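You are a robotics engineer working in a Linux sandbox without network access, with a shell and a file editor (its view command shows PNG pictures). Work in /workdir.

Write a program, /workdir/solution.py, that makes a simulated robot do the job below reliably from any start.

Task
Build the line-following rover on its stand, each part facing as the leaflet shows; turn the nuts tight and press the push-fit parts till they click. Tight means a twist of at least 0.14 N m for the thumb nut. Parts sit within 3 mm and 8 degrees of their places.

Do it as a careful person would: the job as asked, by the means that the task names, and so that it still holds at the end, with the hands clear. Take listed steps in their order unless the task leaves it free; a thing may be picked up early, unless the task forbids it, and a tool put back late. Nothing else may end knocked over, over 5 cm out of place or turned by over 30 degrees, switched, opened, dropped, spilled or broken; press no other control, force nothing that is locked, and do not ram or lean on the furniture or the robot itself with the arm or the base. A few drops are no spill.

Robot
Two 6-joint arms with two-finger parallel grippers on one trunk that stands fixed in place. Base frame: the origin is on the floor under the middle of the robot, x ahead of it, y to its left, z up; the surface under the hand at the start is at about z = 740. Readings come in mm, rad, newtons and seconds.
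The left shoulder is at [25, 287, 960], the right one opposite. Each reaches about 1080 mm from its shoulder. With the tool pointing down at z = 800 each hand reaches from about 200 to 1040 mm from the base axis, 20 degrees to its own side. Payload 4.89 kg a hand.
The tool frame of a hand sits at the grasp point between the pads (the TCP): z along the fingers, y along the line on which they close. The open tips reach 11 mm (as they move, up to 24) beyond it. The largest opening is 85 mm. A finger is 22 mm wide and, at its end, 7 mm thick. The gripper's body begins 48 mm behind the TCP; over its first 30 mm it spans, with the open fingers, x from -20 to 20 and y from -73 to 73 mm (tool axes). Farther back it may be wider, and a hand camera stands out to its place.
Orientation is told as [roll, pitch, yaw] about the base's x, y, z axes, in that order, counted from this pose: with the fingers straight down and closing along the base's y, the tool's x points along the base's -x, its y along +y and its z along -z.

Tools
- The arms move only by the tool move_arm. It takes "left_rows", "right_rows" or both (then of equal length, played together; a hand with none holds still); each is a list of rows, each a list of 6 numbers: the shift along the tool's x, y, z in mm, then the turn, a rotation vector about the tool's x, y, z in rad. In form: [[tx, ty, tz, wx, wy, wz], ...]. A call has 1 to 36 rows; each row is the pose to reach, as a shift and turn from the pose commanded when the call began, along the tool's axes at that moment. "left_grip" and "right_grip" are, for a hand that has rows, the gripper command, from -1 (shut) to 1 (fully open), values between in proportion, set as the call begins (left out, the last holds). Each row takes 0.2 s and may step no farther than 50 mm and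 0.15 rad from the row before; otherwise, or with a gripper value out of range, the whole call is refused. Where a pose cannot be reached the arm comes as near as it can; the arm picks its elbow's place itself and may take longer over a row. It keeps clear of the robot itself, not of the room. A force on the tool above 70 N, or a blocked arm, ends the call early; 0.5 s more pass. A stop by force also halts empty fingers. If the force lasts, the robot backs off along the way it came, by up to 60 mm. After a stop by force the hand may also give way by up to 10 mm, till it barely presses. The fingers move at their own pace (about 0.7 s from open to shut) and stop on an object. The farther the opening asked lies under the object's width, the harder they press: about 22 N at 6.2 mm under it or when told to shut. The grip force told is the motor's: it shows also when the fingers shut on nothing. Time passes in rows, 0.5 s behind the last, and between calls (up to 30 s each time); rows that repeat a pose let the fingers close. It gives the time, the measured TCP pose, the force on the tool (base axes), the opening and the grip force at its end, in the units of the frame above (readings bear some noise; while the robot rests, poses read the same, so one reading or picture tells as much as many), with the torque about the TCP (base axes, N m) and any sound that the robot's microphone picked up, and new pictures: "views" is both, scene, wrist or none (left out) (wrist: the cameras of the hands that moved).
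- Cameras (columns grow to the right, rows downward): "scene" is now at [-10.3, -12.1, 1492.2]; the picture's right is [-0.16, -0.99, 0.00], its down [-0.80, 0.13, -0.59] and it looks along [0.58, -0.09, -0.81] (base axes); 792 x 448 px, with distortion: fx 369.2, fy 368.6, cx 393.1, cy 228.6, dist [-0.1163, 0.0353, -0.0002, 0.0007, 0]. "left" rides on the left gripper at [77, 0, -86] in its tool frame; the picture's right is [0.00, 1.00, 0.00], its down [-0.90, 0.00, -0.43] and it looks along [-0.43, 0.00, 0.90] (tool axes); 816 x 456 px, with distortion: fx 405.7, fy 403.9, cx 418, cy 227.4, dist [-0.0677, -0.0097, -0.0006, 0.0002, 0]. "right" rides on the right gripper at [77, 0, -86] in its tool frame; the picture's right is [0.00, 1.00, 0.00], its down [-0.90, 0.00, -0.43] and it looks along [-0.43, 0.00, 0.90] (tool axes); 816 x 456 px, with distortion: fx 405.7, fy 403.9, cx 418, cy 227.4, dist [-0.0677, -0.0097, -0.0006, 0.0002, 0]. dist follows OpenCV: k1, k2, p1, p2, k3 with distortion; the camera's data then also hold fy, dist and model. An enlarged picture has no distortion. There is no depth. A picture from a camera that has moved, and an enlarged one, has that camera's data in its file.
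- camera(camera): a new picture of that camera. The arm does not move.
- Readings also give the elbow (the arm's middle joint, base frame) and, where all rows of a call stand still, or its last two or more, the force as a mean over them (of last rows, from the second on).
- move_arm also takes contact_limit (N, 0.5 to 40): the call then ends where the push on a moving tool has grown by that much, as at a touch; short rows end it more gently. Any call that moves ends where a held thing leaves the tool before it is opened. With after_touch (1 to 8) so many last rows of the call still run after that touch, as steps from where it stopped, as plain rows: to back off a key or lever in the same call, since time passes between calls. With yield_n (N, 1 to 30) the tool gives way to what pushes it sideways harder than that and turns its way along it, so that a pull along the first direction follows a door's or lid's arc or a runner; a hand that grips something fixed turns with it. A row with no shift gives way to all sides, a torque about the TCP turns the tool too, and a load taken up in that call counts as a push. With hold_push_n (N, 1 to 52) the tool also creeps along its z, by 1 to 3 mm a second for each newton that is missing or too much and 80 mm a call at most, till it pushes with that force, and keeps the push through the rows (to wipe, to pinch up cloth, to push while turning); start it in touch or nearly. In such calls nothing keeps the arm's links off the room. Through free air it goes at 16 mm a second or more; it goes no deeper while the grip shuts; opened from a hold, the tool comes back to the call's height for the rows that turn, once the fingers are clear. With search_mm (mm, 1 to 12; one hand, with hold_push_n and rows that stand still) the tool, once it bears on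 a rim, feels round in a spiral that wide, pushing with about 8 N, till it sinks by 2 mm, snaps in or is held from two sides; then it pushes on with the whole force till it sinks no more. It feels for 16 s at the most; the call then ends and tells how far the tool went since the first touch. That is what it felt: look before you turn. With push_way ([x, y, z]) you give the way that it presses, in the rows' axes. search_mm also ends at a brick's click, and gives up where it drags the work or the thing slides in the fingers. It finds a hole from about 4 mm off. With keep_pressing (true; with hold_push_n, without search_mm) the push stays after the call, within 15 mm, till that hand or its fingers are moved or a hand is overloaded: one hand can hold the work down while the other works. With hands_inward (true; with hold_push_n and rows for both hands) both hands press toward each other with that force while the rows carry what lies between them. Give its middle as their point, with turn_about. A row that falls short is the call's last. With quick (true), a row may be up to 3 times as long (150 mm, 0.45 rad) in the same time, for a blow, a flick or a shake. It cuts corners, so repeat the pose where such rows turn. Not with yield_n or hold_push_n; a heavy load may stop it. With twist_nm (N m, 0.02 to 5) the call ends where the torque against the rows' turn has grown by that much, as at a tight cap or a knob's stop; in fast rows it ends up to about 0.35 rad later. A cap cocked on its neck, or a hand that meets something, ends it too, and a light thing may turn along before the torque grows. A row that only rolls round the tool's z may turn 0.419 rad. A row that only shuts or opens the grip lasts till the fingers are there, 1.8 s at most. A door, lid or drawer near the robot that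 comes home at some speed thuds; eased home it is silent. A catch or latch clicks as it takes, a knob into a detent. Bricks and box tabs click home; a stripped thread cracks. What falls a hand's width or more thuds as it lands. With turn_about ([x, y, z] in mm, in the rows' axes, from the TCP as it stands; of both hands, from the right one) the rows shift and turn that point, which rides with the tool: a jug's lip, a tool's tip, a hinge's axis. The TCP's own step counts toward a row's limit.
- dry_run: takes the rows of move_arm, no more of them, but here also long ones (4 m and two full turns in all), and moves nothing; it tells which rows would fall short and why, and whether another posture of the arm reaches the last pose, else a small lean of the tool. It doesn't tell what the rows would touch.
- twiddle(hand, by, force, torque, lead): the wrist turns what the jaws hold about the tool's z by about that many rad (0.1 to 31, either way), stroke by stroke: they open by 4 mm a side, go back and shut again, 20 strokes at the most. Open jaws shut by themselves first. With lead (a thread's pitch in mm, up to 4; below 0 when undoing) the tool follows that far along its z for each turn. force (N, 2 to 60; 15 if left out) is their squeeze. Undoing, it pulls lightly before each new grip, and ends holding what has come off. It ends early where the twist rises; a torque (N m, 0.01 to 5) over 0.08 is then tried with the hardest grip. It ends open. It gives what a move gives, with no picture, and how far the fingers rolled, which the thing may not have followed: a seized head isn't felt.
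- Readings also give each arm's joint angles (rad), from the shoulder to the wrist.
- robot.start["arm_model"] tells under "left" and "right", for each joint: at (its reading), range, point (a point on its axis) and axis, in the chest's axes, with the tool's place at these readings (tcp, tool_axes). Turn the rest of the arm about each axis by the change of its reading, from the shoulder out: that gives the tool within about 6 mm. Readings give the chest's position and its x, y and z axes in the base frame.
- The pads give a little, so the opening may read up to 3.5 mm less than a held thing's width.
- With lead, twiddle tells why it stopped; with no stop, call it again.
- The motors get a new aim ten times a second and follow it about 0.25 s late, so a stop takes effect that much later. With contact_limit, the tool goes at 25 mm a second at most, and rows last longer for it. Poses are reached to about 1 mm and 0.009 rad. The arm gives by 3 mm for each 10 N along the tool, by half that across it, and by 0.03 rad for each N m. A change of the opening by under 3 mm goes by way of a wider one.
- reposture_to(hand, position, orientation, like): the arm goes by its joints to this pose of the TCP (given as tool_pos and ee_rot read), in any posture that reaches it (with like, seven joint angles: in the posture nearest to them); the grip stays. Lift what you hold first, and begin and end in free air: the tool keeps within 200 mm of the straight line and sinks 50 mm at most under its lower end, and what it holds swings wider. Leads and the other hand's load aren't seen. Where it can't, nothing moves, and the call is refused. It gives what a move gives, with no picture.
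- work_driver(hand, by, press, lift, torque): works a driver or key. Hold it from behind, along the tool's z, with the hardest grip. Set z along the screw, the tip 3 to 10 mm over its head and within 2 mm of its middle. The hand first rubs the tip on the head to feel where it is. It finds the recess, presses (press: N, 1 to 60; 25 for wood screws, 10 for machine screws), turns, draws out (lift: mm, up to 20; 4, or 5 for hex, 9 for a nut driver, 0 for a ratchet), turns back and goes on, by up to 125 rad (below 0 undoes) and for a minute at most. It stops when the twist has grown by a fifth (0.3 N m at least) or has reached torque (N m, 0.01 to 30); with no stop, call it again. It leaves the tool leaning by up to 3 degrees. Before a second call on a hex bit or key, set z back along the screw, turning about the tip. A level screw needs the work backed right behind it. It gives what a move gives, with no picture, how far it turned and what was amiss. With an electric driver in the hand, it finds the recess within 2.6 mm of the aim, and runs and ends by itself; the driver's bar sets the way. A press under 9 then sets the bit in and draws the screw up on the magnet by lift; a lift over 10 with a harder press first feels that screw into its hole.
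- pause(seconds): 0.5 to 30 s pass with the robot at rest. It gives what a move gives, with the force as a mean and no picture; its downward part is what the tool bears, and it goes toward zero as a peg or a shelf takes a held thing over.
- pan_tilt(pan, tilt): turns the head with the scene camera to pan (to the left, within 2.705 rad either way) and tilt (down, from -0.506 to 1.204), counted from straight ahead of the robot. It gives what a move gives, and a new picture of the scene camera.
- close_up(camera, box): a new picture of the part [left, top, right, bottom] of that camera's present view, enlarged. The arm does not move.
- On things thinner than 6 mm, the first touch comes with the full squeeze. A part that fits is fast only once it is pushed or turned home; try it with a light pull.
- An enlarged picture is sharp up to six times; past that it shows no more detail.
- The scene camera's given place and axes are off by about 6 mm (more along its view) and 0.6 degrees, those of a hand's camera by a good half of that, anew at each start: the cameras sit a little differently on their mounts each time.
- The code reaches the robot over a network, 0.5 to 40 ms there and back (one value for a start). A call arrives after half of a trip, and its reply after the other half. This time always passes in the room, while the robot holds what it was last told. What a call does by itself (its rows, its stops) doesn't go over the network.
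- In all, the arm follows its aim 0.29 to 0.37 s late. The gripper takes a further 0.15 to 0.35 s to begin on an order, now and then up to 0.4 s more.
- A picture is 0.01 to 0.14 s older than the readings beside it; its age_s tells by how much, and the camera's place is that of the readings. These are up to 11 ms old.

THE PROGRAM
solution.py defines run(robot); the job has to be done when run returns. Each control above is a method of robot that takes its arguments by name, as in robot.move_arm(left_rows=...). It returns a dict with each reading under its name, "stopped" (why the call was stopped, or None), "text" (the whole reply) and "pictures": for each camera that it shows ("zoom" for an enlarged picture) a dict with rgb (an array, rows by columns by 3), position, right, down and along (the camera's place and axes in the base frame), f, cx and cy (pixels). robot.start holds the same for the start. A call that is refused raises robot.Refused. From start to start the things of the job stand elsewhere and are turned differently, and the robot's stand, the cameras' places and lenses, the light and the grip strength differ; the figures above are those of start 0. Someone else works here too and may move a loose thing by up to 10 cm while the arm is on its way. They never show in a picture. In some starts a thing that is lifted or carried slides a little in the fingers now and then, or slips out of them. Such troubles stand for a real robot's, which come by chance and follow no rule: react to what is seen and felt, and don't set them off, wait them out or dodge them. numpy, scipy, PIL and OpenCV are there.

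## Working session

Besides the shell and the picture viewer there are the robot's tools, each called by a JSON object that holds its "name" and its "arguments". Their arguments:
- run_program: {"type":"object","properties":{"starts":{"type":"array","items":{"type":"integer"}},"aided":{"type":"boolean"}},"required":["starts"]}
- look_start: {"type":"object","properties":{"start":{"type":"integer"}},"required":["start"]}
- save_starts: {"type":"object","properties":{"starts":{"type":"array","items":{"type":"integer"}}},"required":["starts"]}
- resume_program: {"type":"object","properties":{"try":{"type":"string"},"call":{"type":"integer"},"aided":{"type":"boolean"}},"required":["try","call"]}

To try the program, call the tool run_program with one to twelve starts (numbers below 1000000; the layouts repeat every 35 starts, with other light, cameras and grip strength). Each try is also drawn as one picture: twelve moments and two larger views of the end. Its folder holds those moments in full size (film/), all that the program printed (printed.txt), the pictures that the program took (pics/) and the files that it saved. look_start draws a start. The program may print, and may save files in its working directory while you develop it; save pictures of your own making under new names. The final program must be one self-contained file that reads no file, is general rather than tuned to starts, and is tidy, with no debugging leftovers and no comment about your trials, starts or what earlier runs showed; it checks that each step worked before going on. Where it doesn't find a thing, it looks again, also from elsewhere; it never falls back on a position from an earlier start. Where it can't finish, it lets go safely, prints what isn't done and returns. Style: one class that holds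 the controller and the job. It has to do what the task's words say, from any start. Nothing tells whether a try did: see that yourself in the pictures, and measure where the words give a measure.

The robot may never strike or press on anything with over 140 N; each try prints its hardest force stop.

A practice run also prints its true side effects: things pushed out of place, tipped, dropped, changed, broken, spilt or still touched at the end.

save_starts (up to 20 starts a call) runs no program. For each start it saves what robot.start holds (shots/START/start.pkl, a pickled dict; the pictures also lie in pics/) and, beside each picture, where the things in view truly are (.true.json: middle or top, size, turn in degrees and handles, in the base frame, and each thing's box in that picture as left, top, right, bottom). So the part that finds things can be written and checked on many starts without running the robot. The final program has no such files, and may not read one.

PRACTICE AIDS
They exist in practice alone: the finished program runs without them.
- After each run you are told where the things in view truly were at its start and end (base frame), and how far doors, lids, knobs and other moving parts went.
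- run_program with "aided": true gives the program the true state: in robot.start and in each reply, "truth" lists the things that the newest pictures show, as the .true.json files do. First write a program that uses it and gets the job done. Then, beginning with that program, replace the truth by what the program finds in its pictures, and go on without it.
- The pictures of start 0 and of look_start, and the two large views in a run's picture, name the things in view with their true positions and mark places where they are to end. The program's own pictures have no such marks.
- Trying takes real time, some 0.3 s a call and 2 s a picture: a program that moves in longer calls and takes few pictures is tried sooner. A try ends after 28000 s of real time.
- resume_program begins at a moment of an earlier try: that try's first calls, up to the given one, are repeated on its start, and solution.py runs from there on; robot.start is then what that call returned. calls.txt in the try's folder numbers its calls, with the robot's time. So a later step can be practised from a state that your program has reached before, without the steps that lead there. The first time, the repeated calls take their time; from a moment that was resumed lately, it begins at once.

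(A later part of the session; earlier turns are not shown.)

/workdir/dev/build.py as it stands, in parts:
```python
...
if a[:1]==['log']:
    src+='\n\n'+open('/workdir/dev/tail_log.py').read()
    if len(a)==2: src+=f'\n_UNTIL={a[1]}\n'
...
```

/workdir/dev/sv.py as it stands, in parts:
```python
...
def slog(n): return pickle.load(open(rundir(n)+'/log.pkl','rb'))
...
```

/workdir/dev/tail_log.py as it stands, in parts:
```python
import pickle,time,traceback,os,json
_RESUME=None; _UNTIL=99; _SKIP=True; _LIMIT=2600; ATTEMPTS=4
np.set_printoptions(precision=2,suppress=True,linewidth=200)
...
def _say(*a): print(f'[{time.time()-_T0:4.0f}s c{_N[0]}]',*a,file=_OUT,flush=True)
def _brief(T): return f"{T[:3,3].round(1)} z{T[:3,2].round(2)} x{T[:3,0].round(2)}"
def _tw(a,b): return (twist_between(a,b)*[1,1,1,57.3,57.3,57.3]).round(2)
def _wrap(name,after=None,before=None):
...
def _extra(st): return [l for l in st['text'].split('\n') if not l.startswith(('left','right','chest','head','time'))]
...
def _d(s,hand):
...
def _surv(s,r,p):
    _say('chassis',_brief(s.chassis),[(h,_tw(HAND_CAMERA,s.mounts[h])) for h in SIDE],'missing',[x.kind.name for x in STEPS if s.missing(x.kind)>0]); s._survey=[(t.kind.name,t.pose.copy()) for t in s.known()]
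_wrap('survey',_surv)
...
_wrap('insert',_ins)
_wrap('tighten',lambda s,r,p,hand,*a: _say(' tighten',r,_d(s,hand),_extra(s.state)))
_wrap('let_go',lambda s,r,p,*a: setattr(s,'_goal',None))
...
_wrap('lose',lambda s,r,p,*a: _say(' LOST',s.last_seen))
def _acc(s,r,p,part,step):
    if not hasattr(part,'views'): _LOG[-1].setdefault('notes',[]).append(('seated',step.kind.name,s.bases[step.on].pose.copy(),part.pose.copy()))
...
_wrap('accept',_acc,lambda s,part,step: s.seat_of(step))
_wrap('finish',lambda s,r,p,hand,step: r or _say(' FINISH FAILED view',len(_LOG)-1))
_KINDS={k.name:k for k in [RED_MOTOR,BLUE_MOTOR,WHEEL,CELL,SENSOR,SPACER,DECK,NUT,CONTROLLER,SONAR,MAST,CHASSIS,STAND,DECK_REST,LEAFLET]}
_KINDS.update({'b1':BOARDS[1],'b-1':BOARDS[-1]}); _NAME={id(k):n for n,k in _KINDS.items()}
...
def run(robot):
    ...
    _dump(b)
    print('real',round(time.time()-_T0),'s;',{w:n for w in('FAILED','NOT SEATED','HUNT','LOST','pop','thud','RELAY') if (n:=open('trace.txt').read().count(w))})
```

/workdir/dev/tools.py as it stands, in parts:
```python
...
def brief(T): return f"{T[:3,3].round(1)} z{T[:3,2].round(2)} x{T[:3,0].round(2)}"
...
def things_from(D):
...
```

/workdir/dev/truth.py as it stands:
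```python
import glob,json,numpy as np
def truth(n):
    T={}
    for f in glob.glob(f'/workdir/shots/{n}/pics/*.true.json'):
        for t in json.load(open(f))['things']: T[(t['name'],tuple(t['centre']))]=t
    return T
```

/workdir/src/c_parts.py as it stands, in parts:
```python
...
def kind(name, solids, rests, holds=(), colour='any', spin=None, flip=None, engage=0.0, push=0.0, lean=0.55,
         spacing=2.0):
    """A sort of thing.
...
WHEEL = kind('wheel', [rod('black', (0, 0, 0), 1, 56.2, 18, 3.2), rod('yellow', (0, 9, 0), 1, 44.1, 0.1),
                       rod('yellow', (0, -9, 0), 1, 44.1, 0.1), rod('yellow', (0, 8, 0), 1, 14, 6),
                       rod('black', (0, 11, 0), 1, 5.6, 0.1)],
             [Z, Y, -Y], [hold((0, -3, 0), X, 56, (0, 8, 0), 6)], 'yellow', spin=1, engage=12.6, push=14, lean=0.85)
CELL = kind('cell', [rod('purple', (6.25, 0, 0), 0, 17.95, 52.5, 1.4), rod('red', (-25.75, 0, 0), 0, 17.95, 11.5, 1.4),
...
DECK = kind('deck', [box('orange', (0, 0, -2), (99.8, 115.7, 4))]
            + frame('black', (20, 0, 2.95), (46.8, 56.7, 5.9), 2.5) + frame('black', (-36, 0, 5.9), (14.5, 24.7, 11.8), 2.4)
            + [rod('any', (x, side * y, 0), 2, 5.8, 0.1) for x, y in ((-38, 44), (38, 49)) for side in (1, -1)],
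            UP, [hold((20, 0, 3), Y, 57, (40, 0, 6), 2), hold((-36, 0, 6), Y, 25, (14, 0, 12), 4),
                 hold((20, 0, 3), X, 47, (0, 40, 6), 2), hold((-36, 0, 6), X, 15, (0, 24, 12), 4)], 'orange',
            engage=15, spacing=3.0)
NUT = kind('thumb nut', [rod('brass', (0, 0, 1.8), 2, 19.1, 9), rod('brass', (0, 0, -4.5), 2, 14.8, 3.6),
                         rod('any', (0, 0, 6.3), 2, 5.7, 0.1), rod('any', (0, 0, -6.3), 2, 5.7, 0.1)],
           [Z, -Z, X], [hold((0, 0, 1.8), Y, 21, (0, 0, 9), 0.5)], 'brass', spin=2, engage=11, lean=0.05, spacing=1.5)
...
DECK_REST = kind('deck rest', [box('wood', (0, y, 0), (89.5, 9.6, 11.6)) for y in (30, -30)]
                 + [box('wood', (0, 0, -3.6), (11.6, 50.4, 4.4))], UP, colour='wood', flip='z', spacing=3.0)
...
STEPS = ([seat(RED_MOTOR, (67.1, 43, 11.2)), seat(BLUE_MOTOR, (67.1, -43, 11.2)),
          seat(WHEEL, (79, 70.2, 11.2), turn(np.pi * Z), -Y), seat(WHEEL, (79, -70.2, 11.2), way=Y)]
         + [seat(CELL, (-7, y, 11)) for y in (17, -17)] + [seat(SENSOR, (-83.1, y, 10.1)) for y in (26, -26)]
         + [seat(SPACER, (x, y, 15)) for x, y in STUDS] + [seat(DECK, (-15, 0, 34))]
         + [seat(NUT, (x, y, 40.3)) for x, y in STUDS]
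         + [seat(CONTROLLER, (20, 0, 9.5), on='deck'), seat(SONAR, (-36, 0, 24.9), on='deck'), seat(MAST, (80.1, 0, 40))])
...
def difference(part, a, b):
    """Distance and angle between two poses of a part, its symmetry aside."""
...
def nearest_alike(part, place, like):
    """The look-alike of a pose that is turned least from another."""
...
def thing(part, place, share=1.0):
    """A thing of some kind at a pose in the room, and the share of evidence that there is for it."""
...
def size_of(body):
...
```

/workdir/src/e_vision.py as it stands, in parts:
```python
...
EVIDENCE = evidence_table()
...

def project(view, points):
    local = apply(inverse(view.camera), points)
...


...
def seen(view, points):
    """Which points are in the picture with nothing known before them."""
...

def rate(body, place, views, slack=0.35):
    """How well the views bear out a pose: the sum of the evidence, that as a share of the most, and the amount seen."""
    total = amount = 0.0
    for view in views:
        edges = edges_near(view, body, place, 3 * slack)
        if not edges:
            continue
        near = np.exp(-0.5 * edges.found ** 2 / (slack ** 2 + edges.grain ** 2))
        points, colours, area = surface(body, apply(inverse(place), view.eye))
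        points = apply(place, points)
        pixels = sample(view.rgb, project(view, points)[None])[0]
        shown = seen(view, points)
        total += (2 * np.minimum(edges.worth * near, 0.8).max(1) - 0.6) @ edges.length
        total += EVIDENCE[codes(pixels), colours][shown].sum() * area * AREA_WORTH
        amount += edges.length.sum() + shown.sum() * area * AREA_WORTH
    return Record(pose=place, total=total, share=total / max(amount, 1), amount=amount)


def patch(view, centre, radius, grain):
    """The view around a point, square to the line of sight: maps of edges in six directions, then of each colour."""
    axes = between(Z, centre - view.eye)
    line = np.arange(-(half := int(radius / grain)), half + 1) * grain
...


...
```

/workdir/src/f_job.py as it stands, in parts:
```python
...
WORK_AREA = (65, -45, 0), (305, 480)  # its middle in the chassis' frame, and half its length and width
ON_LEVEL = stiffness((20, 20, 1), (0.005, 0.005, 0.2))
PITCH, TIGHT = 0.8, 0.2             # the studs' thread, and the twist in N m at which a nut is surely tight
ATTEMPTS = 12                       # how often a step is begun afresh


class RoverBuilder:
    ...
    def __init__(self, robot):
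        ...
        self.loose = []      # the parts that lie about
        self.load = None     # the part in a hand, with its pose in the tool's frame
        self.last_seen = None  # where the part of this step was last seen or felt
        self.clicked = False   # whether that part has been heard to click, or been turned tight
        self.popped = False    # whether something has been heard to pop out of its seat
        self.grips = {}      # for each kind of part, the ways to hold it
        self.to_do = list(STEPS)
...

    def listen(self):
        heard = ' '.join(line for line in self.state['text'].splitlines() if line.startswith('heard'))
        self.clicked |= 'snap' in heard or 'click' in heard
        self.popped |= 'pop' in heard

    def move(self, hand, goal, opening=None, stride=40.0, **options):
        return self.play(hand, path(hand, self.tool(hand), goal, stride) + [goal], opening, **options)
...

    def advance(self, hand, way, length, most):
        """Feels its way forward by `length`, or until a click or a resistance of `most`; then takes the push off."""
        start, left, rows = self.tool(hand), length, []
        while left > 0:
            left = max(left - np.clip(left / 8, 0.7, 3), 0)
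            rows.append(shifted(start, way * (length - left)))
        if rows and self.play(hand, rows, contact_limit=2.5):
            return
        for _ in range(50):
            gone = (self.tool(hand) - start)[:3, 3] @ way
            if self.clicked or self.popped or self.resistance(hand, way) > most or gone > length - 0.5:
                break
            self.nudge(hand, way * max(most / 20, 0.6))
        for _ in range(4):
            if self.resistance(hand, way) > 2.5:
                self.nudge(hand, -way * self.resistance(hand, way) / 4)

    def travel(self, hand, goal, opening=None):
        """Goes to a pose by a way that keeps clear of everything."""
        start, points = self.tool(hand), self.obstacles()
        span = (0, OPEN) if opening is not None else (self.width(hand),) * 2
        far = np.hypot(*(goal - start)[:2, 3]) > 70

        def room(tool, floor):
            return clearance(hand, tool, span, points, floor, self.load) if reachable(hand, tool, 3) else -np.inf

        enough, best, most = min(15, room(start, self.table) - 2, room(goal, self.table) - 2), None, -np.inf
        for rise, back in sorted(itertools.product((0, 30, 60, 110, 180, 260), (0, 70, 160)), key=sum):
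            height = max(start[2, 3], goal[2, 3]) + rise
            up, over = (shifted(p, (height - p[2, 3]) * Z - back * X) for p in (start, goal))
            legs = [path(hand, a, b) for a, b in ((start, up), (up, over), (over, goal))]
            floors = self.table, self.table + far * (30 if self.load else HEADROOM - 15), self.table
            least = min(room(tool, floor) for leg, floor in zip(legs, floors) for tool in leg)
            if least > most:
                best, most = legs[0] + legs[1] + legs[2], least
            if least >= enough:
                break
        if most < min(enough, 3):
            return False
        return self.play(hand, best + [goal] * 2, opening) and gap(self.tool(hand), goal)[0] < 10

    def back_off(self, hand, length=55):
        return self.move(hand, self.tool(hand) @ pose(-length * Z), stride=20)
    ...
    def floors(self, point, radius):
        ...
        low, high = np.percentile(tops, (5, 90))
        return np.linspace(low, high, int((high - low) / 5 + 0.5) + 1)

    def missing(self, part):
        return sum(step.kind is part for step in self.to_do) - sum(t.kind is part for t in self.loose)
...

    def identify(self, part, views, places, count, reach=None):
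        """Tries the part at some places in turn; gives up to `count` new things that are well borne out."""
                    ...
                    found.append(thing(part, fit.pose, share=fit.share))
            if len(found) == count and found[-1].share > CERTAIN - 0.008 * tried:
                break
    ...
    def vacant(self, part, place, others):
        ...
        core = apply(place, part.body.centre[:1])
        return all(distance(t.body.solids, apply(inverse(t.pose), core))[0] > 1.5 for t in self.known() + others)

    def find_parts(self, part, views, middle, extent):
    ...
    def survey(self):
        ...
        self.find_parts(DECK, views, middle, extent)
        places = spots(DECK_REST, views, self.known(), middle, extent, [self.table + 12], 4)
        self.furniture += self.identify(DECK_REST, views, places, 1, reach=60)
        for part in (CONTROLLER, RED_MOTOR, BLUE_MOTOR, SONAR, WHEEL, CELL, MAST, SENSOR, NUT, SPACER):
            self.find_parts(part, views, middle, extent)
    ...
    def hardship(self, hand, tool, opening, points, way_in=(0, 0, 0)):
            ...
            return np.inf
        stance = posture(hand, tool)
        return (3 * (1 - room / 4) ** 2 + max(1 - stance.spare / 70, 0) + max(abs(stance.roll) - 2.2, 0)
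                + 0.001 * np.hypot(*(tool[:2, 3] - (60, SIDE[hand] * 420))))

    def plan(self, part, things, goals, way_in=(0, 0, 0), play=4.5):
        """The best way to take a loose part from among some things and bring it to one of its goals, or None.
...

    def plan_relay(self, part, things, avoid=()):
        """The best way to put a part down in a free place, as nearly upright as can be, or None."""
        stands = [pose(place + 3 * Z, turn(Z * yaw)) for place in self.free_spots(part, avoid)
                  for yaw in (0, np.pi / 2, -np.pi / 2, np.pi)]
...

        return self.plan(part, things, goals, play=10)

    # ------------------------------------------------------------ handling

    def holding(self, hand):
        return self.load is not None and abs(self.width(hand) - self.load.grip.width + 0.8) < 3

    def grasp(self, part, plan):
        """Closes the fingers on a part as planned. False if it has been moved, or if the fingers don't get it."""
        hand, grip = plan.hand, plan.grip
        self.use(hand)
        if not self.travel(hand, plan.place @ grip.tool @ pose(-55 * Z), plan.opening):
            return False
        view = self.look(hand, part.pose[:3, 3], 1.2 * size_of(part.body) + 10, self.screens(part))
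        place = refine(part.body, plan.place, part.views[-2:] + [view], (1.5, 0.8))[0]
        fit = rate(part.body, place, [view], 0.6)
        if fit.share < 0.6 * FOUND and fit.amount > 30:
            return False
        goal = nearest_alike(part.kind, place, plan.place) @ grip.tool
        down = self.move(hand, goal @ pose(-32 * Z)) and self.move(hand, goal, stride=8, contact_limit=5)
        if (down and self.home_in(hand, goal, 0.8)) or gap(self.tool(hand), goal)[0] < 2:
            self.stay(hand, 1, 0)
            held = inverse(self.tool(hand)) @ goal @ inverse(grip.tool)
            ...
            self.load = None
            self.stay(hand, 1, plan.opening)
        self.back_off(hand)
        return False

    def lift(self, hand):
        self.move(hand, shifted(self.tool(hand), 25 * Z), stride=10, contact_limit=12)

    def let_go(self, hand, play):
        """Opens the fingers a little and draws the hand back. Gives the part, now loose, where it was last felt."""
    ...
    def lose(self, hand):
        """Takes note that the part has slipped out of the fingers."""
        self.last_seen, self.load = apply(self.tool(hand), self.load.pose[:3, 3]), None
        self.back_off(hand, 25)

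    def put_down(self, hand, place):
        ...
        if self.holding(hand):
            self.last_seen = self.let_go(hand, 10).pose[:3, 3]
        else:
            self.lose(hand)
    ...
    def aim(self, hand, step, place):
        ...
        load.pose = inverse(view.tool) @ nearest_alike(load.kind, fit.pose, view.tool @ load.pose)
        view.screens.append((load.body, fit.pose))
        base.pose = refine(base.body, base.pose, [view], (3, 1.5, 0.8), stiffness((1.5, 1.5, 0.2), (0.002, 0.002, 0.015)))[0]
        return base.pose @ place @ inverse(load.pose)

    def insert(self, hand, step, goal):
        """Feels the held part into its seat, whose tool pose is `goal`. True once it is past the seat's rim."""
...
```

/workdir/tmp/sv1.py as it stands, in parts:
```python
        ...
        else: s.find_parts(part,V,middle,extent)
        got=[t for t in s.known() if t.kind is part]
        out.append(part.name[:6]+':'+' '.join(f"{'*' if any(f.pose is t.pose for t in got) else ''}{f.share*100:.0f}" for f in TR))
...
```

View /workdir/tmp/m.png

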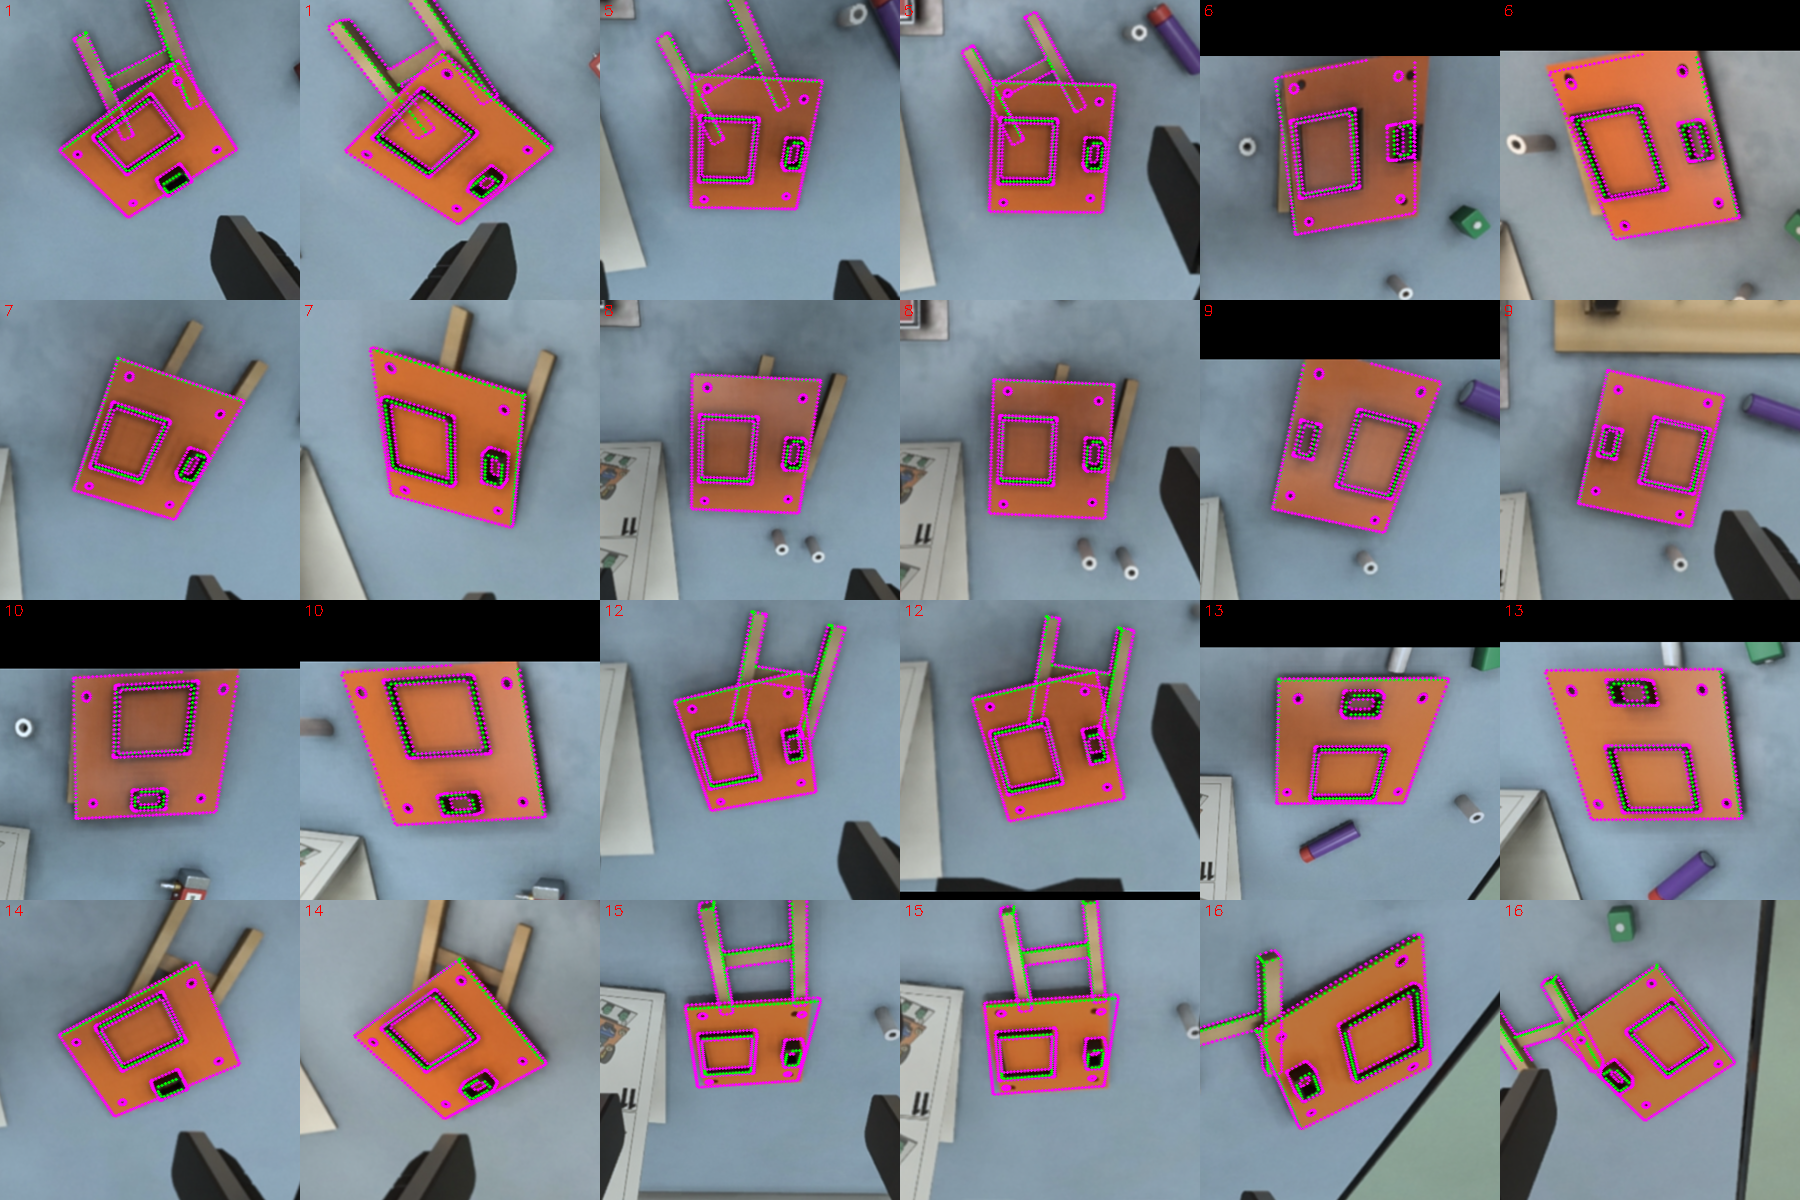

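```bash
cd /workdir && python - <<'E'
p='src/e_vision.py'; s=open(p).read()
a=s.index("def rate("); b=s.index("def patch(")
s=s[:a]+'''def rate(body, place, views, slack=0.35):
    """How well the views bear out a pose: the sum of the evidence, the most it could be, and its share of that."""
    on_edges = on_faces = length = extent = 0.0
    for view in views:
        edges = edges_near(view, body, place, 3 * slack)
        if not edges:
            continue
        near = np.exp(-0.5 * edges.found ** 2 / (slack ** 2 + edges.grain ** 2))
        on_edges += (2 * np.minimum(edges.worth * near, 0.8).max(1) - 0.6) @ edges.length
        length += edges.length.sum()
        points, colours, area = surface(body, apply(inverse(place), view.eye))
        points = apply(place, points)
        pixels, shown = sample(view.rgb, project(view, points)[None])[0], seen(view, points)
        on_faces += EVIDENCE[codes(pixels), colours][shown].sum() * area * AREA_WORTH
        extent += shown.sum() * area * AREA_WORTH
    total, amount = on_edges + on_faces, length + extent
    share = min(total / max(amount, 1), 1.5 * on_edges / max(length, 1))
    return Record(pose=place, total=total, amount=amount, share=share)


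'''+s[b:]
s=s.replace('''def project(view, points):''','''def screened(view, things, without=None):
    """The same view with more things that may hide something in it, and without a body that is looked for."""
    screens = [pair for pair in view.screens if pair[0] is not without] + [(t.body, t.pose) for t in things]
    return Record(**{**vars(view), 'screens': screens})


def project(view, points):''')
open(p,'w').write(s)

p='src/c_parts.py'; s=open(p).read()
s=s.replace("engage=12.6, push=14","engage=12.6, push=8")
open(p,'w').write(s)

p='src/f_job.py'; s=open(p).read()
def sub(first,nxt,new):
    global s
    a=s.index(first); b=s.index(nxt,a+1); s=s[:a]+new+s[b:]
s=s.replace("""ON_LEVEL = stiffness((20, 20, 1), (0.005, 0.005, 0.2))
PITCH, TIGHT = 0.8, 0.2             # the studs' thread, and the twist in N m at which a nut is surely tight
""","""ON_LEVEL = stiffness((20, 20, 1), (0.005, 0.005, 0.2))
IN_STAND = stiffness((1.5, 1.5, 0.2), (0.002, 0.002, 0.015))
TIGHT = 0.2                         # the twist in N m at which a nut is surely tight
""")
sub("        self.last_seen = None  # where","        self.grips = {}",'''        self.last_seen = {}  # for each kind of part, where the one being worked on was last seen or felt
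        self.mishaps = []    # the hands and tool poses with which this step has failed so far
        self.phantoms = []   # things that seemed to be parts, but not from near
        self.owed = 0        # how many clicks or tight twists are lacking for all fitted parts to be fast
        self.popped = False  # whether something has been heard to pop out of its seat during this step
''')
sub("    def listen(","    def move(",'''    def listen(self):
        heard = ' '.join(line for line in self.state['text'].splitlines() if line.startswith('heard'))
        self.owed += heard.count('pop') - heard.count('snap')
        self.popped |= 'pop' in heard

''')
sub("    def advance(","    def back_off(",'''    def advance(self, hand, way, length, most):
        """Feels its way forward by `length`, or until a click or a resistance of `most`; then takes the push off."""
        start, owed, free = self.tool(hand), self.owed, 2
        for _ in range(50):
            left = length - (self.tool(hand) - start)[:3, 3] @ way
            if left < 0.5 or self.owed != owed or self.resistance(hand, way) > most or self.dropped(hand):
                break
            if free < 2 or left < 2:
                self.nudge(hand, way * max(most / 20, 0.6))
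                free = free + 1 if self.resistance(hand, way) < 1.2 else 0
                continue
            end, rows, free = shifted(self.tool(hand), way * left), [], 0
            while left > 0:
                left = max(left - np.clip(left / 8, 0.7, 3), 0)
                rows.append(shifted(end, -way * left))
            if self.play(hand, rows, contact_limit=2.5):
                break
        for _ in range(4):
            if self.resistance(hand, way) > 2.5:
                self.nudge(hand, -way * self.resistance(hand, way) / 4)

    def travel(self, hand, goal, opening=None):
        """Goes to a pose by a way that keeps clear of everything."""
        start, points = self.tool(hand), self.obstacles()
        span = (0, OPEN) if opening is not None else (self.width(hand),) * 2
        far = np.hypot(*(goal - start)[:2, 3]) > 70
        floors = self.table, self.table + far * (30 if self.load else HEADROOM - 15), self.table

        def room(tool, floor):
            return clearance(hand, tool, span, points, floor, self.load) if reachable(hand, tool, 3) else -99

        enough, best, most = min(15, room(start, self.table) - 2, room(goal, self.table) - 2), None, -np.inf
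        for rise, back in sorted(itertools.product((0, 30, 60, 110, 180, 260), (0, 70, 160)), key=sum):
            height = max(start[2, 3], goal[2, 3]) + rise
            up, over = (shifted(p, (height - p[2, 3]) * Z - back * X) for p in (start, goal))
            legs = [path(hand, a, b) for a, b in ((start, up), (up, over), (over, goal))]
            least = [min(room(tool, floor) for tool in leg) for leg, floor in zip(legs, floors)]
            merit = min(least[0] - min(enough, 0), *least[1:])
            if merit > most:
                best, most = legs[0] + legs[1] + legs[2], merit
            if merit >= max(enough, 0):
                break
        if most >= min(enough, 3) and self.play(hand, best + [goal] * 2, opening) and gap(self.tool(hand), goal)[0] < 10:
            return True
        self.mishaps.append((hand, goal))
        return False

''')
s=s.replace("""        return np.linspace(low, high, int((high - low) / 5 + 0.5) + 1)
""","""        high = max(high, low + min(radius / 6, 12))
        return np.linspace(low, high, int((high - low) / 5 + 0.5) + 1)
""")
s=s.replace('''    def missing(self, part):''','''    def track(self, base, views, part):
        """Finds again where the rover is, which has some play in its stand. A part may hide some of it."""
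        views = [screened(view, [part], base.body) for view in views]
        change = refine(base.body, base.pose, views, (3, 1.5, 0.8), IN_STAND)[0] @ inverse(base.pose)
        for each in self.bases.values():
            each.pose = change @ each.pose

    def missing(self, part):''')
s=s.replace('''    def identify(self''','''    def find_deck_rest(self, views, middle, extent):
        """Finds the wooden rest, which may be hidden under the deck in part or wholly."""
        decks, fits = [t for t in self.loose if t.kind is DECK], []
        places = spots(DECK_REST, views, self.known(), middle, extent, [self.table + 12], 4)
        for place in places + [t.pose[:3, 3] for t in decks]:
            chosen = [screened(view, decks) for view in best_views(views, place, 30)]
            if chosen:
                guess = search(DECK_REST, place, chosen, 65, [self.table], resting_turns(DECK_REST))[0]
                fits.append(rate(DECK_REST.body, refine(DECK_REST.body, guess, chosen, (6, 3, 1.5), ON_LEVEL)[0], chosen))
        fits.sort(key=lambda fit: 0.3 * fit.amount - fit.total)
        self.furniture += [thing(DECK_REST, fit.pose) for fit in fits[:1]]

    def identify(self''')
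s=s.replace("""        places = spots(DECK_REST, views, self.known(), middle, extent, [self.table + 12], 4)
        self.furniture += self.identify(DECK_REST, views, places, 1, reach=60)
""","""        self.find_deck_rest(views, middle, extent)
""")
s=s.replace("""        return all(distance(t.body.solids, apply(inverse(t.pose), core))[0] > 1.5 for t in self.known() + others)
""","""        others = self.known() + others + [t for t in self.phantoms if t.kind is part]
        return all(distance(t.body.solids, apply(inverse(t.pose), core))[0] > 1.5 for t in others)
""")
s=s.replace("if len(found) == count and found[-1].share > CERTAIN - 0.008 * tried:","if len(found) == count and found[-1].share > CERTAIN - 0.02 * tried:")
s=s.replace("""        stance = posture(hand, tool)
        return (3 * (1 - room / 4) ** 2 + max(1 - stance.spare / 70, 0) + max(abs(stance.roll) - 2.2, 0)
                + 0.001 * np.hypot(*(tool[:2, 3] - (60, SIDE[hand] * 420))))
""","""        stance = posture(hand, tool)
        failures = sum(h == hand and (gap(p, tool) < np.array([65, 0.2])).all() for h, p in self.mishaps)
        return (3 * (1 - room / 4) ** 2 + max(1 - stance.spare / 70, 0) + max(abs(stance.roll) - 2.2, 0)
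                + 0.001 * np.hypot(*(tool[:2, 3] - (60, SIDE[hand] * 420))) + 2 * failures)
""")
sub("    def plan_relay(","        stands =",'''    def plan_relay(self, part, things, avoid):
        """The best way to put a part down in a free place, as nearly upright as can be, or None."""
''')
s=s.replace('''        return self.plan(part, things, goals, play=10)
''','''        return self.plan(part, things, goals, play=10)

    def plan_prod(self, step, things):
        """The best hand and pose for pressing on a part in its seat with the shut finger tips, or None."""
        way, place, points = self.way(step), self.seat_of(step), self.obstacles(things)
        spot = place[:3, 3] + way * (step.kind.body.skin @ (way @ place[:3, :3])).min()
        options = []
        for hand, yaw, lean in itertools.product(SIDE, np.arange(8) * np.pi / 4, (0, 0.3, -0.3)):
            axes = self.chassis[:3, :3] @ downward(yaw, lean)
            ahead, across, along = way @ axes
            if along > 0.25 and abs(across) < 0.05:
                contact = np.array([11 * np.sign(ahead) * (lean != 0), 0, tip(0)])
                options.append((abs(lean), (hand, pose(spot - axes @ contact, axes))))
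        return cheapest(options, lambda option: self.hardship(
            option[0], shifted(option[1], -3 * way), (0, 0), points, way * 12))[1]

    def in_the_way(self, part, plan, tools, opening, load=None):
        """The other loose parts that a hand, or its load, would touch at some tool poses."""
        return [t for t in self.loose if t is not part and any(
            clearance(plan.hand, tool, (plan.grip.width, opening), self.obstacles([t]), -np.inf, load, 4) < 0.7
            for tool in tools)]
''')
s=s.replace('''    def grasp(self, part, plan):''','''    def dropped(self, hand):
        return self.load is not None and not self.holding(hand)

    def grasp(self, part, plan):''')
s=s.replace("""            self.stay(hand, 1, plan.opening)
        self.back_off(hand)
        return False
""","""            self.stay(hand, 1, plan.opening)
        self.mishaps.append((hand, goal))
        self.back_off(hand)
        return False
""")
sub("    def lift(","    def let_go(",'''    def lift(self, hand, way=Z):
        self.move(hand, shifted(self.tool(hand), 25 * way), stride=10, contact_limit=12)

''')
s=s.replace("""        self.load = None
        self.loose.append(part)
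""","""        self.load, self.last_seen[part.kind.name] = None, part.pose[:3, 3]
        self.loose.append(part)
""")
s=s.replace("""        self.last_seen, self.load = apply(self.tool(hand), self.load.pose[:3, 3]), None
""","""        self.last_seen[self.load.kind.name] = apply(self.tool(hand), self.load.pose[:3, 3])
        self.load = None
""")
s=s.replace("            self.last_seen = self.let_go(hand, 10).pose[:3, 3]\n","            self.let_go(hand, 10)\n")
s=s.replace("""        view.screens.append((load.body, fit.pose))
        base.pose = refine(base.body, base.pose, [view], (3, 1.5, 0.8), stiffness((1.5, 1.5, 0.2), (0.002, 0.002, 0.015)))[0]
""","""        self.track(base, [view], thing(load.kind, fit.pose))
""")
a=s.index("    def insert("); s=s[:a]+'''    def short(self, hand, step):
        """How far the held part is felt to be from home."""
        return (self.seat_of(step) - self.tool(hand) @ self.load.pose)[:3, 3] @ self.way(step)

    def insert(self, hand, step, goal):
        """Feels the held part past its seat's rim, the tool's pose at home being `goal`. False if it won't go in."""
        part, way, owed = step.kind, self.way(step), self.owed
        inside = part.engage - (5.5 if part is WHEEL else 2)
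        for peck in range(10):
            aside = turn(way * 2.4 * peck) @ np.cross(way, X) * 0.45 * np.sqrt(peck)
            if self.short(hand, step) < part.engage + 1:
                self.nudge(hand, way * (self.short(hand, step) - part.engage - 2))
            self.home_in(hand, shifted(goal, aside - way * (part.engage + 2)), 0.35)
            self.advance(hand, way, self.short(hand, step) - inside + 1.5, 5.5)
            if self.dropped(hand):
                break
            if self.owed < owed or self.short(hand, step) < inside:
                return True
        return False

    def tighten(self, hand, step):
        """Turns the held nut, which sits on its stud, until the twist says that it is tight."""
        nut = apply(self.tool(hand), self.load.pose[:3, 3])
        place = np.r_[nut[:2], self.seat_of(step)[2, 3] + 0.7 + tip(self.load.grip.width)]
        self.stay(hand, 1, self.load.grip.width + 8)
        for _ in range(6):
            axes = self.tool(hand)[:3, :3]
            self.home_in(hand, pose(place, between(axes[:, 2], -Z) @ axes), 0.5)
            self.state = self.robot.twiddle(hand=hand, by=25, lead=0.05, torque=TIGHT)
            self.listen()
            if 'torque asked for' in self.state['text']:
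                self.owed -= 1
                break

    def seat(self, hand, step, place):
        """Takes the held part to its seat, given on its base, and puts it in. True if it is then fast there."""
        part, base = step.kind, self.bases[step.on]
        for attempt in range(3):
            hover = shifted(base.pose @ place @ inverse(self.load.pose), -self.way(step) * (part.engage + 8))
            arrived = self.move(hand, hover, stride=8) if attempt else self.travel(hand, hover)
            if not arrived or self.dropped(hand):
                break
            if self.insert(hand, step, self.aim(hand, step, place)):
                return self.finish(hand, step)
            if self.dropped(hand):
                break
        if self.holding(hand):
            self.mishaps.append((hand, hover))
            self.move(hand, shifted(self.tool(hand), -10 * self.way(step)), stride=5)
            self.put_aside(hand)
        else:
            self.lose(hand)
        return False

    def finish(self, hand, step):
        """Takes the held part, which is past its seat's rim, home and lets it go. True if it is then fast there.

        A wheel is let go just short of home and prodded, for in a firm grip it would lever its motor out.
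        """
        part, way = step.kind, self.way(step)
        if part.push and self.owed > 0:
            self.advance(hand, way, self.short(hand, step) + (-3 if part is WHEEL else 6), part.push)
        elif not part.push:
            self.advance(hand, way, self.short(hand, step) + 2, 5 if part is NUT else 8)
        if part is NUT and self.holding(hand):
            self.tighten(hand, step)
        part = self.let_go(hand, 10 if part is NUT else 4.5)
        self.stay(hand, 1, OPEN)
        return self.secure(part, step, [self.look(hand, part.pose[:3, 3], 1.2 * size_of(part.body) + 20,
                                                  self.bases.values())])

    def prod(self, step, part):
        """Presses the part of a step home with the shut finger tips."""
        plan, way = self.plan_prod(step, self.known(part)), self.way(step)
        if plan:
            hand, before = plan[0], shifted(plan[1], -15 * way)
            self.use(hand)
            self.stay(hand, 1, 0)
            if self.travel(hand, before):
                self.advance(hand, way, 21, step.kind.push)
                self.move(hand, before, stride=10)
                self.back_off(hand)

    def secure(self, part, step, views):
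        """Checks that a part is fast and sits true in its seat, pressing home what lacks its click. True if so."""
        base, middle = self.bases[step.on], self.seat_of(step)[:3, 3]
        fitted = [s for s in STEPS[:len(STEPS) - len(self.to_do) + 1] if s.kind.push]
        fitted.sort(key=lambda s: (s.kind is WHEEL, np.linalg.norm(self.seat_of(s)[:3, 3] - middle)))
        for pressed in range(3):
            self.track(base, views, part)
            sight = between(Z, middle - views[0].eye)
            belief = stiffness((2, 2, 0.15 if len(views) < 2 else 2), 0.05, sight)
            fit = rate(part.body, refine(part.body, self.seat_of(step), views, (3, 1.5, 0.8), belief)[0], views)
            shift, angle = difference(part.kind, fit.pose, self.seat_of(step))
            there = fit.share > FOUND / 2
            if there and shift < 2.4 and angle < 0.11 and (self.owed <= 0 or (pressed > 1 and part.kind.push)):
                return self.accept(part, step, fit.pose)
            if pressed == 2 or not (self.popped or (part.kind.push and (there or self.owed <= 0 or not pressed))):
                break
            for other in fitted if self.popped else [step]:
                if self.owed > 0:
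                    self.prod(other, part)
            views = []
            for _ in range(2):
                self.look_anew(self.hand_for(middle), middle, 1.2 * size_of(part.body) + 20, views, without=part)
        return part.kind.push > 0 and self.owed <= 0 and self.accept(part, step, self.seat_of(step))

    def accept(self, part, step, place):
        """Counts a part to the rover."""
        self.forget(part)
        if step.kind is DECK:
            self.bases['deck'] = thing(DECK, pose(place[:3, 3], between(place[:3, 2], Z) @ place[:3, :3]))
        else:
            base = self.bases[step.on]
            base.body = shape(base.body.solids + moved(part.body.solids, step.pose), base.body.spacing)
        return True

    def relay(self, part, avoid):
        """Moves a loose part to a free place. False if no hand can take it."""
        plan = self.plan_relay(part, self.known(part), avoid)
        if plan and self.grasp(part, plan):
            self.lift(plan.hand)
            self.put_down(plan.hand, shifted(plan.goal, -3 * Z))
        return plan is not None

    # ------------------------------------------------------------ building

    def seat_of(self, step):
        return self.bases[step.on].pose @ step.pose

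    def way(self, step):
        return self.bases[step.on].pose[:3, :3] @ step.way

    def entered(self, part, step):
        """Whether a part is in its seat at least part of the way."""
        offset, way = (self.seat_of(step) - part.pose)[:3, 3], self.way(step)
        return (np.linalg.norm(np.cross(offset, way)) < 4 and offset @ way < max(step.kind.engage - 1, 4)
                and difference(part.kind, part.pose, self.seat_of(step))[1] < 0.3)

    def make_way(self, part, step, plan):
        """Moves what keeps a part from going straight to its seat: a thing in the way, or the part itself.

        The plan, if any, takes no heed of loose things. False if nothing needs to be moved.
        """
        at_seat, at_part = [], sorted(self.loose, key=lambda t: gap(t.pose, part.pose)[0])[1:3]
        if plan:
            goal, load = plan.goal @ plan.grip.tool, thing(part.kind, inverse(plan.grip.tool))
            way_in = [shifted(goal, -self.way(step) * back) for back in (0, step.kind.engage + 6)]
            at_seat = self.in_the_way(part, plan, way_in, plan.grip.width + 4.5, load)
            at_part = self.in_the_way(part, plan, [plan.place @ plan.grip.tool], plan.opening)
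            if not at_seat + at_part:
                return False
        avoid = [self.seat_of(step)[:3, 3], part.pose[:3, 3]]
        for other in at_seat + [part] + at_part:
            if other is not part and not self.locate(other):
                self.forget(other)
                return True
            if self.relay(other, avoid[:1 + (other is not part)]):
                return True
        raise RuntimeError(f'no hand finds a way to take the {part.kind.name}')

    def work_on(self, part, step):
        """Brings a part that has just been located nearer to being fitted. True once it is."""
        entered = self.entered(part, step)
        if entered and self.secure(part, step, part.views):
            return True
        plan = self.plan_seating(part, step, self.known(part)) or self.plan_seating(part, step, self.fixed())
        if self.make_way(part, step, plan) or not self.grasp(part, plan):
            return False
        if entered and not part.kind.push:
            self.advance(plan.hand, self.way(step), 4, 5)
            if self.short(plan.hand, step) < step.kind.engage - 2:
                return self.finish(plan.hand, step)
        self.owed = int(step.kind.push > 0 or step.kind is NUT)
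        self.lift(plan.hand, -self.way(step) if entered else Z)
        return self.seat(plan.hand, step, inverse(self.bases[step.on].pose) @ plan.goal)

    def do(self, step):
        """Does one step of the leaflet, starting afresh whenever something goes amiss."""
        name = step.kind.name
        self.owed, self.popped = int(step.kind.push > 0 or step.kind is NUT), False
        self.mishaps, self.phantoms = [], []
        for _ in range(ATTEMPTS):
            last = self.last_seen.pop(name, None)
            near = self.seat_of(step)[:3, 3] if last is None else last
            choice = sorted((np.linalg.norm(t.pose[:3, 3] - near), i) for i, t in enumerate(self.loose)
                            if t.kind is step.kind)
            if not choice or (last is not None and choice[0][0] > 25):
                self.hunt(step.kind, last)
                if not self.phantoms and all(t.kind is not step.kind for t in self.loose):
                    return False
                self.phantoms = []
                continue
            part = self.loose[choice[0][1]]
            found = self.locate(part)
            self.last_seen[name] = part.pose[:3, 3]
            if not found:
                self.forget(part)
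                self.phantoms.append(part)
            elif self.work_on(part, step):
                del self.last_seen[name]
                return True
        return False

    def withdraw(self):
        """Sets down what a hand may still hold and takes both hands clear."""
        for hand in SIDE:
            if self.holding(hand):
                self.put_aside(hand)
        self.load = None
        for hand in SIDE:
            self.park(hand)

    def build(self):
        try:
            self.survey()
            while self.to_do and self.do(self.to_do[0]):
                self.to_do.pop(0)
        except (RuntimeError, self.robot.Refused) as error:
            print('Stopped:', error)
        try:
            self.withdraw()
        except (RuntimeError, self.robot.Refused) as error:
            print('The hands are not clear:', error)
        print('Not done: ' + ', '.join(step.kind.name for step in self.to_do) if self.to_do else 'The rover is built.')


def run(robot):
    RoverBuilder(robot).build()
'''
open(p,'w').write(s)
E
python - <<'E'
p='/workdir/dev/tail_log.py'; s=open(p).read()
a=s.index("def _acc("); b=s.index("_wrap('finish'")
s=s[:a]+'''_rate=rate; _FIT=[None]
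def rate(*a,**k):
    _FIT[0]=_rate(*a,**k); return _FIT[0]
def _trk(s,r,p,base,views,part): s._moved=_tw(p,base.pose)
_wrap('track',_trk,lambda s,base,*a: base.pose.copy())
def _sec(s,r,p,part,step,views):
    f=_FIT[0]; seat=s.bases[step.on].pose@step.pose
    _LOG[-1].setdefault('notes',[]).append(('seated',step.kind.name,s.bases[step.on].pose.copy(),f.pose.copy()))
    _say(' seated' if r else ' NOT SEATED','view',len(_LOG)-1,_tw(seat,nearest_alike(part.kind,f.pose,seat)),'share',round(f.share,2),'owed',s.owed,'base',s._moved)
_wrap('secure',_sec)
def _prod(s,r,p,step,things):
    if r: s._goal=r[1]
    _say(' PROD',step.kind.name,r and (r[0],_brief(r[1])),'share',round(_FIT[0].share,2))
_wrap('plan_prod',_prod)
_wrap('in_the_way',lambda s,r,p,*a: r and _say(' IN THE WAY',[(t.kind.name,t.pose[:3,3].round()) for t in r]))
'''+s[b:]
s=s.replace("_wrap('finish',lambda s,r,p,hand,step: r or _say(' FINISH FAILED view',len(_LOG)-1))\n","")
s=s.replace("'missing',[x.kind.name for x in STEPS if s.missing(x.kind)>0]","'missing',{x.kind.name:s.missing(x.kind) for x in STEPS if s.missing(x.kind)>0},'weak',[(t.kind.name,round(t.share,2)) for t in s.loose if t.share<0.35]")
s=s.replace("_wrap('tighten',lambda s,r,p,hand,*a: _say(' tighten',r,_d(s,hand),_extra(s.state)))","_wrap('tighten',lambda s,r,p,hand,*a: _say(' tighten owed',s.owed,_d(s,hand)))")
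s=s.replace("_LIMIT=2600; ATTEMPTS=4","_LIMIT=9000; ATTEMPTS=7")
s=s.replace("'pop','thud','RELAY')","'pop','thud','RELAY','PROD','ERROR','Traceback')")
open(p,'w').write(s)
E
cd /workdir; sed -i 's/s.furniture += s.identify(DECK_REST.*/s.find_deck_rest(V,middle,extent)/; s/got=\[t for t in s.known() if t.kind is part\]/got=[t for t in s.known() if t.kind is part]\n        if part is DECK_REST: out.append(str((got[0].pose-s.chassis)[:3,3].round()))/' tmp/sv1.py
export OMP_NUM_THREADS=1 OPENBLAS_NUM_THREADS=1; (python tmp/sv1.py 5 6 7 8 9  > tmp/o1.txt 2>&1 &  python tmp/sv1.py 12 14 15 16 19 > tmp/o2.txt 2>&1; wait); cat tmp/o1.txt tmp/o2.txt; cat tmp/cal.py
```

```text
5 58s deck:*82 | [145. 143. -25.] | deck r: | contro:*69 | red mo:*62 | blue m:*63 | sonar:*56 | wheel:*69 *66 | cell:*70 *69 | mast:*59 | line s:*69 *76 | thumb :*52 *63 *40 *47 2 7 | spacer:*68 9 3 *39 10 22 *44 *45 ['thumb nut@[ 529. -273.  755.] d=94']
6 60s deck:*79 | [145. 200. -26.] | deck r: | contro:*52 | red mo:*56 | blue m:*73 | sonar:*65 | wheel:*63 *69 | cell:*67 *51 | mast:*61 | line s:*80 *80 | thumb :*61 *69 *44 *51 | spacer:*42 6 8 *44 *45 6 -4 3 -0 *67 ['thumb nut@[ 535. -505.  747.] d=186']
7 70s deck:*82 | [160. 240. -25.] | deck r: | contro:*48 -28 | red mo:*69 | blue m:*67 | sonar:*61 | wheel:*77 *68 | cell:*73 *75 | mast:*69 | line s:*73 *66 | thumb :*62 *47 *55 3 *48 | spacer:*60 10 -6 4 -2 *65 -0 2 6 *36 -3 -5 0 17 5 9 -1 *61 ['thumb nut@[619. -95. 747.] d=209']
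8 69s deck:*82 | [179. 193. -25.] | deck r: | contro:*80 | red mo:-18 -16 *67 | blue m:-3 *64 | sonar:*69 | wheel:*56 *66 | cell:*73 *73 | mast:*57 | line s:*55 *69 | thumb :*82 *59 *44 *56 | spacer:*44 0 11 *62 -5 *46 *38 1 ['thumb nut@[ 593. -409.  747.] d=286']
9 100s deck:*83 | [133. 216. -25.] | deck r: | contro:*38 -30 -15 -15 -16 -21 -25 | red mo:-3 -6 *62 | blue m:-5 *71 | sonar:*63 | wheel:*70 *69 | cell:*72 *80 | mast:*63 | line s:*74 *73 | thumb :*77 *65 *35 13 2 *40 -11 9 -25 | spacer:5 -2 41 *41 *70 *71 *42 ['thumb nut@[ 742. -271.  748.] d=116']
12 64s deck:*80 | [186. 196. -26.] | deck r: | contro:*61 | red mo:*61 | blue m:*68 | sonar:*66 | wheel:*71 *60 | cell:*76 *69 | mast:*55 | line s:*73 *86 | thumb :*65 *37 *37 -18 *53 4 10 -12 | spacer:*37 1 14 *42 17 4 4 10 49 *49 -6 18 *40 ['thumb nut@[ 587. -276.  754.] d=131']
14 75s deck:*78 | [182. 248. -25.] | deck r: | contro:*59 | red mo:-12 -26 *61 | blue m:1 *67 | sonar:*78 | wheel:*69 *64 | cell:*80 *62 | mast:*59 | line s:*89 *79 | thumb :*73 *60 -6 -1 *63 -2 -27 *43 | spacer:*32 *56 -5 6 1 -8 2 -15 1 *51 *42 ['thumb nut@[ 657. -333.  755.] d=140']
15 78s deck:*66 | [184. 152. -25.] | deck r: | contro:*67 | red mo:-6 *61 | blue m:5 *62 | sonar:*64 | wheel:*71 *67 | cell:*74 *84 | mast:8 *68 | line s:*88 *73 | thumb :*71 *68 -1 1 -10 -13 *78 2 10 7 -11 *68 | spacer:*41 0 *36 *45 4 20 8 *29 5 29 10 -2 ['thumb nut@[ 536. -399.  748.] d=217']
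16 73s deck:*73 | [180. 228. -24.] | deck r: | contro:*65 | red mo:-27 -18 *49 | blue m:7 *64 | sonar:*70 | wheel:*69 *67 | cell:*74 *71 | mast:*54 | line s:*77 *70 | thumb :*70 *59 *47 -1 *51 | spacer:*32 *24 0 -3 *52 1 -5 5 6 4 6 8 3 *68 -5 ['thumb nut@[ 652. -246.  756.] d=200']
19 79s deck:*73 | [159. 202. -25.] | deck r: | contro:*60 | red mo:-12 -17 *66 | blue m:16 *74 | sonar:*78 | wheel:*68 *67 | cell:*74 *67 | mast:*63 | line s:*74 *75 | thumb :*77 *54 -11 *46 4 -12 1 -7 -15 -0 *59 | spacer:*54 *59 -1 -4 -3 *55 -1 -2 *32 18 20 ['thumb nut@[ 827. -150.  754.] d=48']
exec(open('/workdir/dev/sv.py').read())
import sys
for n in map(int,sys.argv[1:]):
    L=slog(n); ch=shifted(L['things'][0][1],(5,-5,0))
    for hand in SIDE:
        V=[view_from(e) for e in L['log'] if e['hand']==hand and e['radius']==200][:7]
        if not V: continue
        t=time.time(); r=true_mount(V,HAND_CAMERA,ch); t=time.time()-t
        if not r: print(n,hand,'FAIL'); continue
        m,p=r; res=[];sh=[]
        for v in V:
            v.camera=v.tool@m; v.eye=v.camera[:3,3]; q=refine(CHASSIS.body,p,[v],(1.2,.7))[0]; sh.append(rate(CHASSIS.body,p,[v]).share)
            res.append(np.linalg.norm(np.cross((q-p)[:3,3],unit(p[:3,3]-v.eye))))
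        print(n,hand,p[:3,3],'vs old',(twist_between(L['mounts'][hand],m)*[1,1,1,57,57,57]).round(1),'res',round(max(res),2),'share',round(min(sh),2),round(t,1))
```

```bash
cd /workdir && export OMP_NUM_THREADS=1 OPENBLAS_NUM_THREADS=1; (python tmp/cal.py 17 3 > tmp/o1.txt 2>&1 &  python tmp/cal.py 8 12 > tmp/o2.txt 2>&1; wait); cat tmp/o1.txt tmp/o2.txt; python -m pyflakes --version; cat > tmp/pl.py <<'E'
exec(open('/workdir/dev/sv.py').read())
import sys
def load(n):
    L=slog(n); s=RoverBuilder(Record(start={})); s.mounts=L['mounts']; s.table=L['table']
    F=pickle.load(open(f'tmp/sv_{n}.pkl','rb')); th=things_from(dict(things=[(a,b) for a,b,c in F]))
    s.bases={'chassis':th[0]}; s.furniture=[t for t in th[1:] if t.kind in (LEAFLET,STAND,DECK_REST,*BOARDS.values())]; s.loose=[t for t in th[1:] if all(t is not f for f in s.furniture)]
    return s
if __name__=='__main__':
  for n in map(int,sys.argv[1:]):
    s=load(n); out=[]; t0=time.process_time()
    for k,step in enumerate(STEPS):
        c=sorted((t for t in s.loose if t.kind is step.kind),key=lambda t:np.linalg.norm((t.pose-s.seat_of(step))[:3,3]))
        part=c[0]; tag=''
        for it in range(4):
            plan=s.plan_seating(part,step,s.known(part))
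            if plan: tag+=plan.hand[0]; break
            if s.plan_seating(part,step,s.fixed()): tag+='B'; break
            r=s.plan_relay(part,s.known(part),[s.seat_of(step)[:3,3]])
            if not r: tag+='NONE '+brief(part.pose); break
            tag+='>'; part.pose=shifted(r.goal,-3*Z)
        if step.kind.push and not s.plan_prod(step,s.known(part)): tag+='(noprod)'
        s.accept(part,step,s.seat_of(step)); s.to_do.pop(0)
        out.append(step.kind.name[:3]+':'+tag)
    print(n,f'{time.process_time()-t0:.0f}s',' '.join(out),flush=True)
E
(python tmp/pl.py 0 1 2 3 4 5 6 7 8 9 > tmp/o1.txt 2>&1 &  python tmp/pl.py 10 11 12 13 14 15 16 18 19 > tmp/o2.txt 2>&1; wait); cat tmp/o1.txt tmp/o2.txt
```

```text
17 right [784.96 140.15 771.97] vs old [ 6.  -4.9 -6.6  0.2 -0.  -0. ] res 0.29 share 0.23 5.2
3 left [735.03 140.13 771.82] vs old [-0. -0. -0. -0.  0. -0.] res 0.18 share 0.49 4.6
3 right [734.95 139.94 771.92] vs old [ 0. -0. -0. -0. -0. -0.] res 0.11 share 0.5 5.0
8 left [585.03 -10.16 772.05] vs old [-0.  0. -0.  0.  0.  0.] res 0.16 share 0.46 5.4
8 right [585.13 -10.04 772.02] vs old [-0. -0. -0. -0.  0. -0.] res 0.19 share 0.48 4.7
12 left [634.99  90.27 771.92] vs old [-0.2  0.1 -0.1  0.   0.   0. ] res 0.26 share 0.46 5.1
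12 right [634.91  90.26 771.87] vs old [-0. -0. -0. -0.  0. -0.] res 0.19 share 0.48 4.6
Still running in the background as job /tmp/bash_jobs.1000/3c006a1f9137 (pid 5743).
python3.13: No module named pyflakes
```

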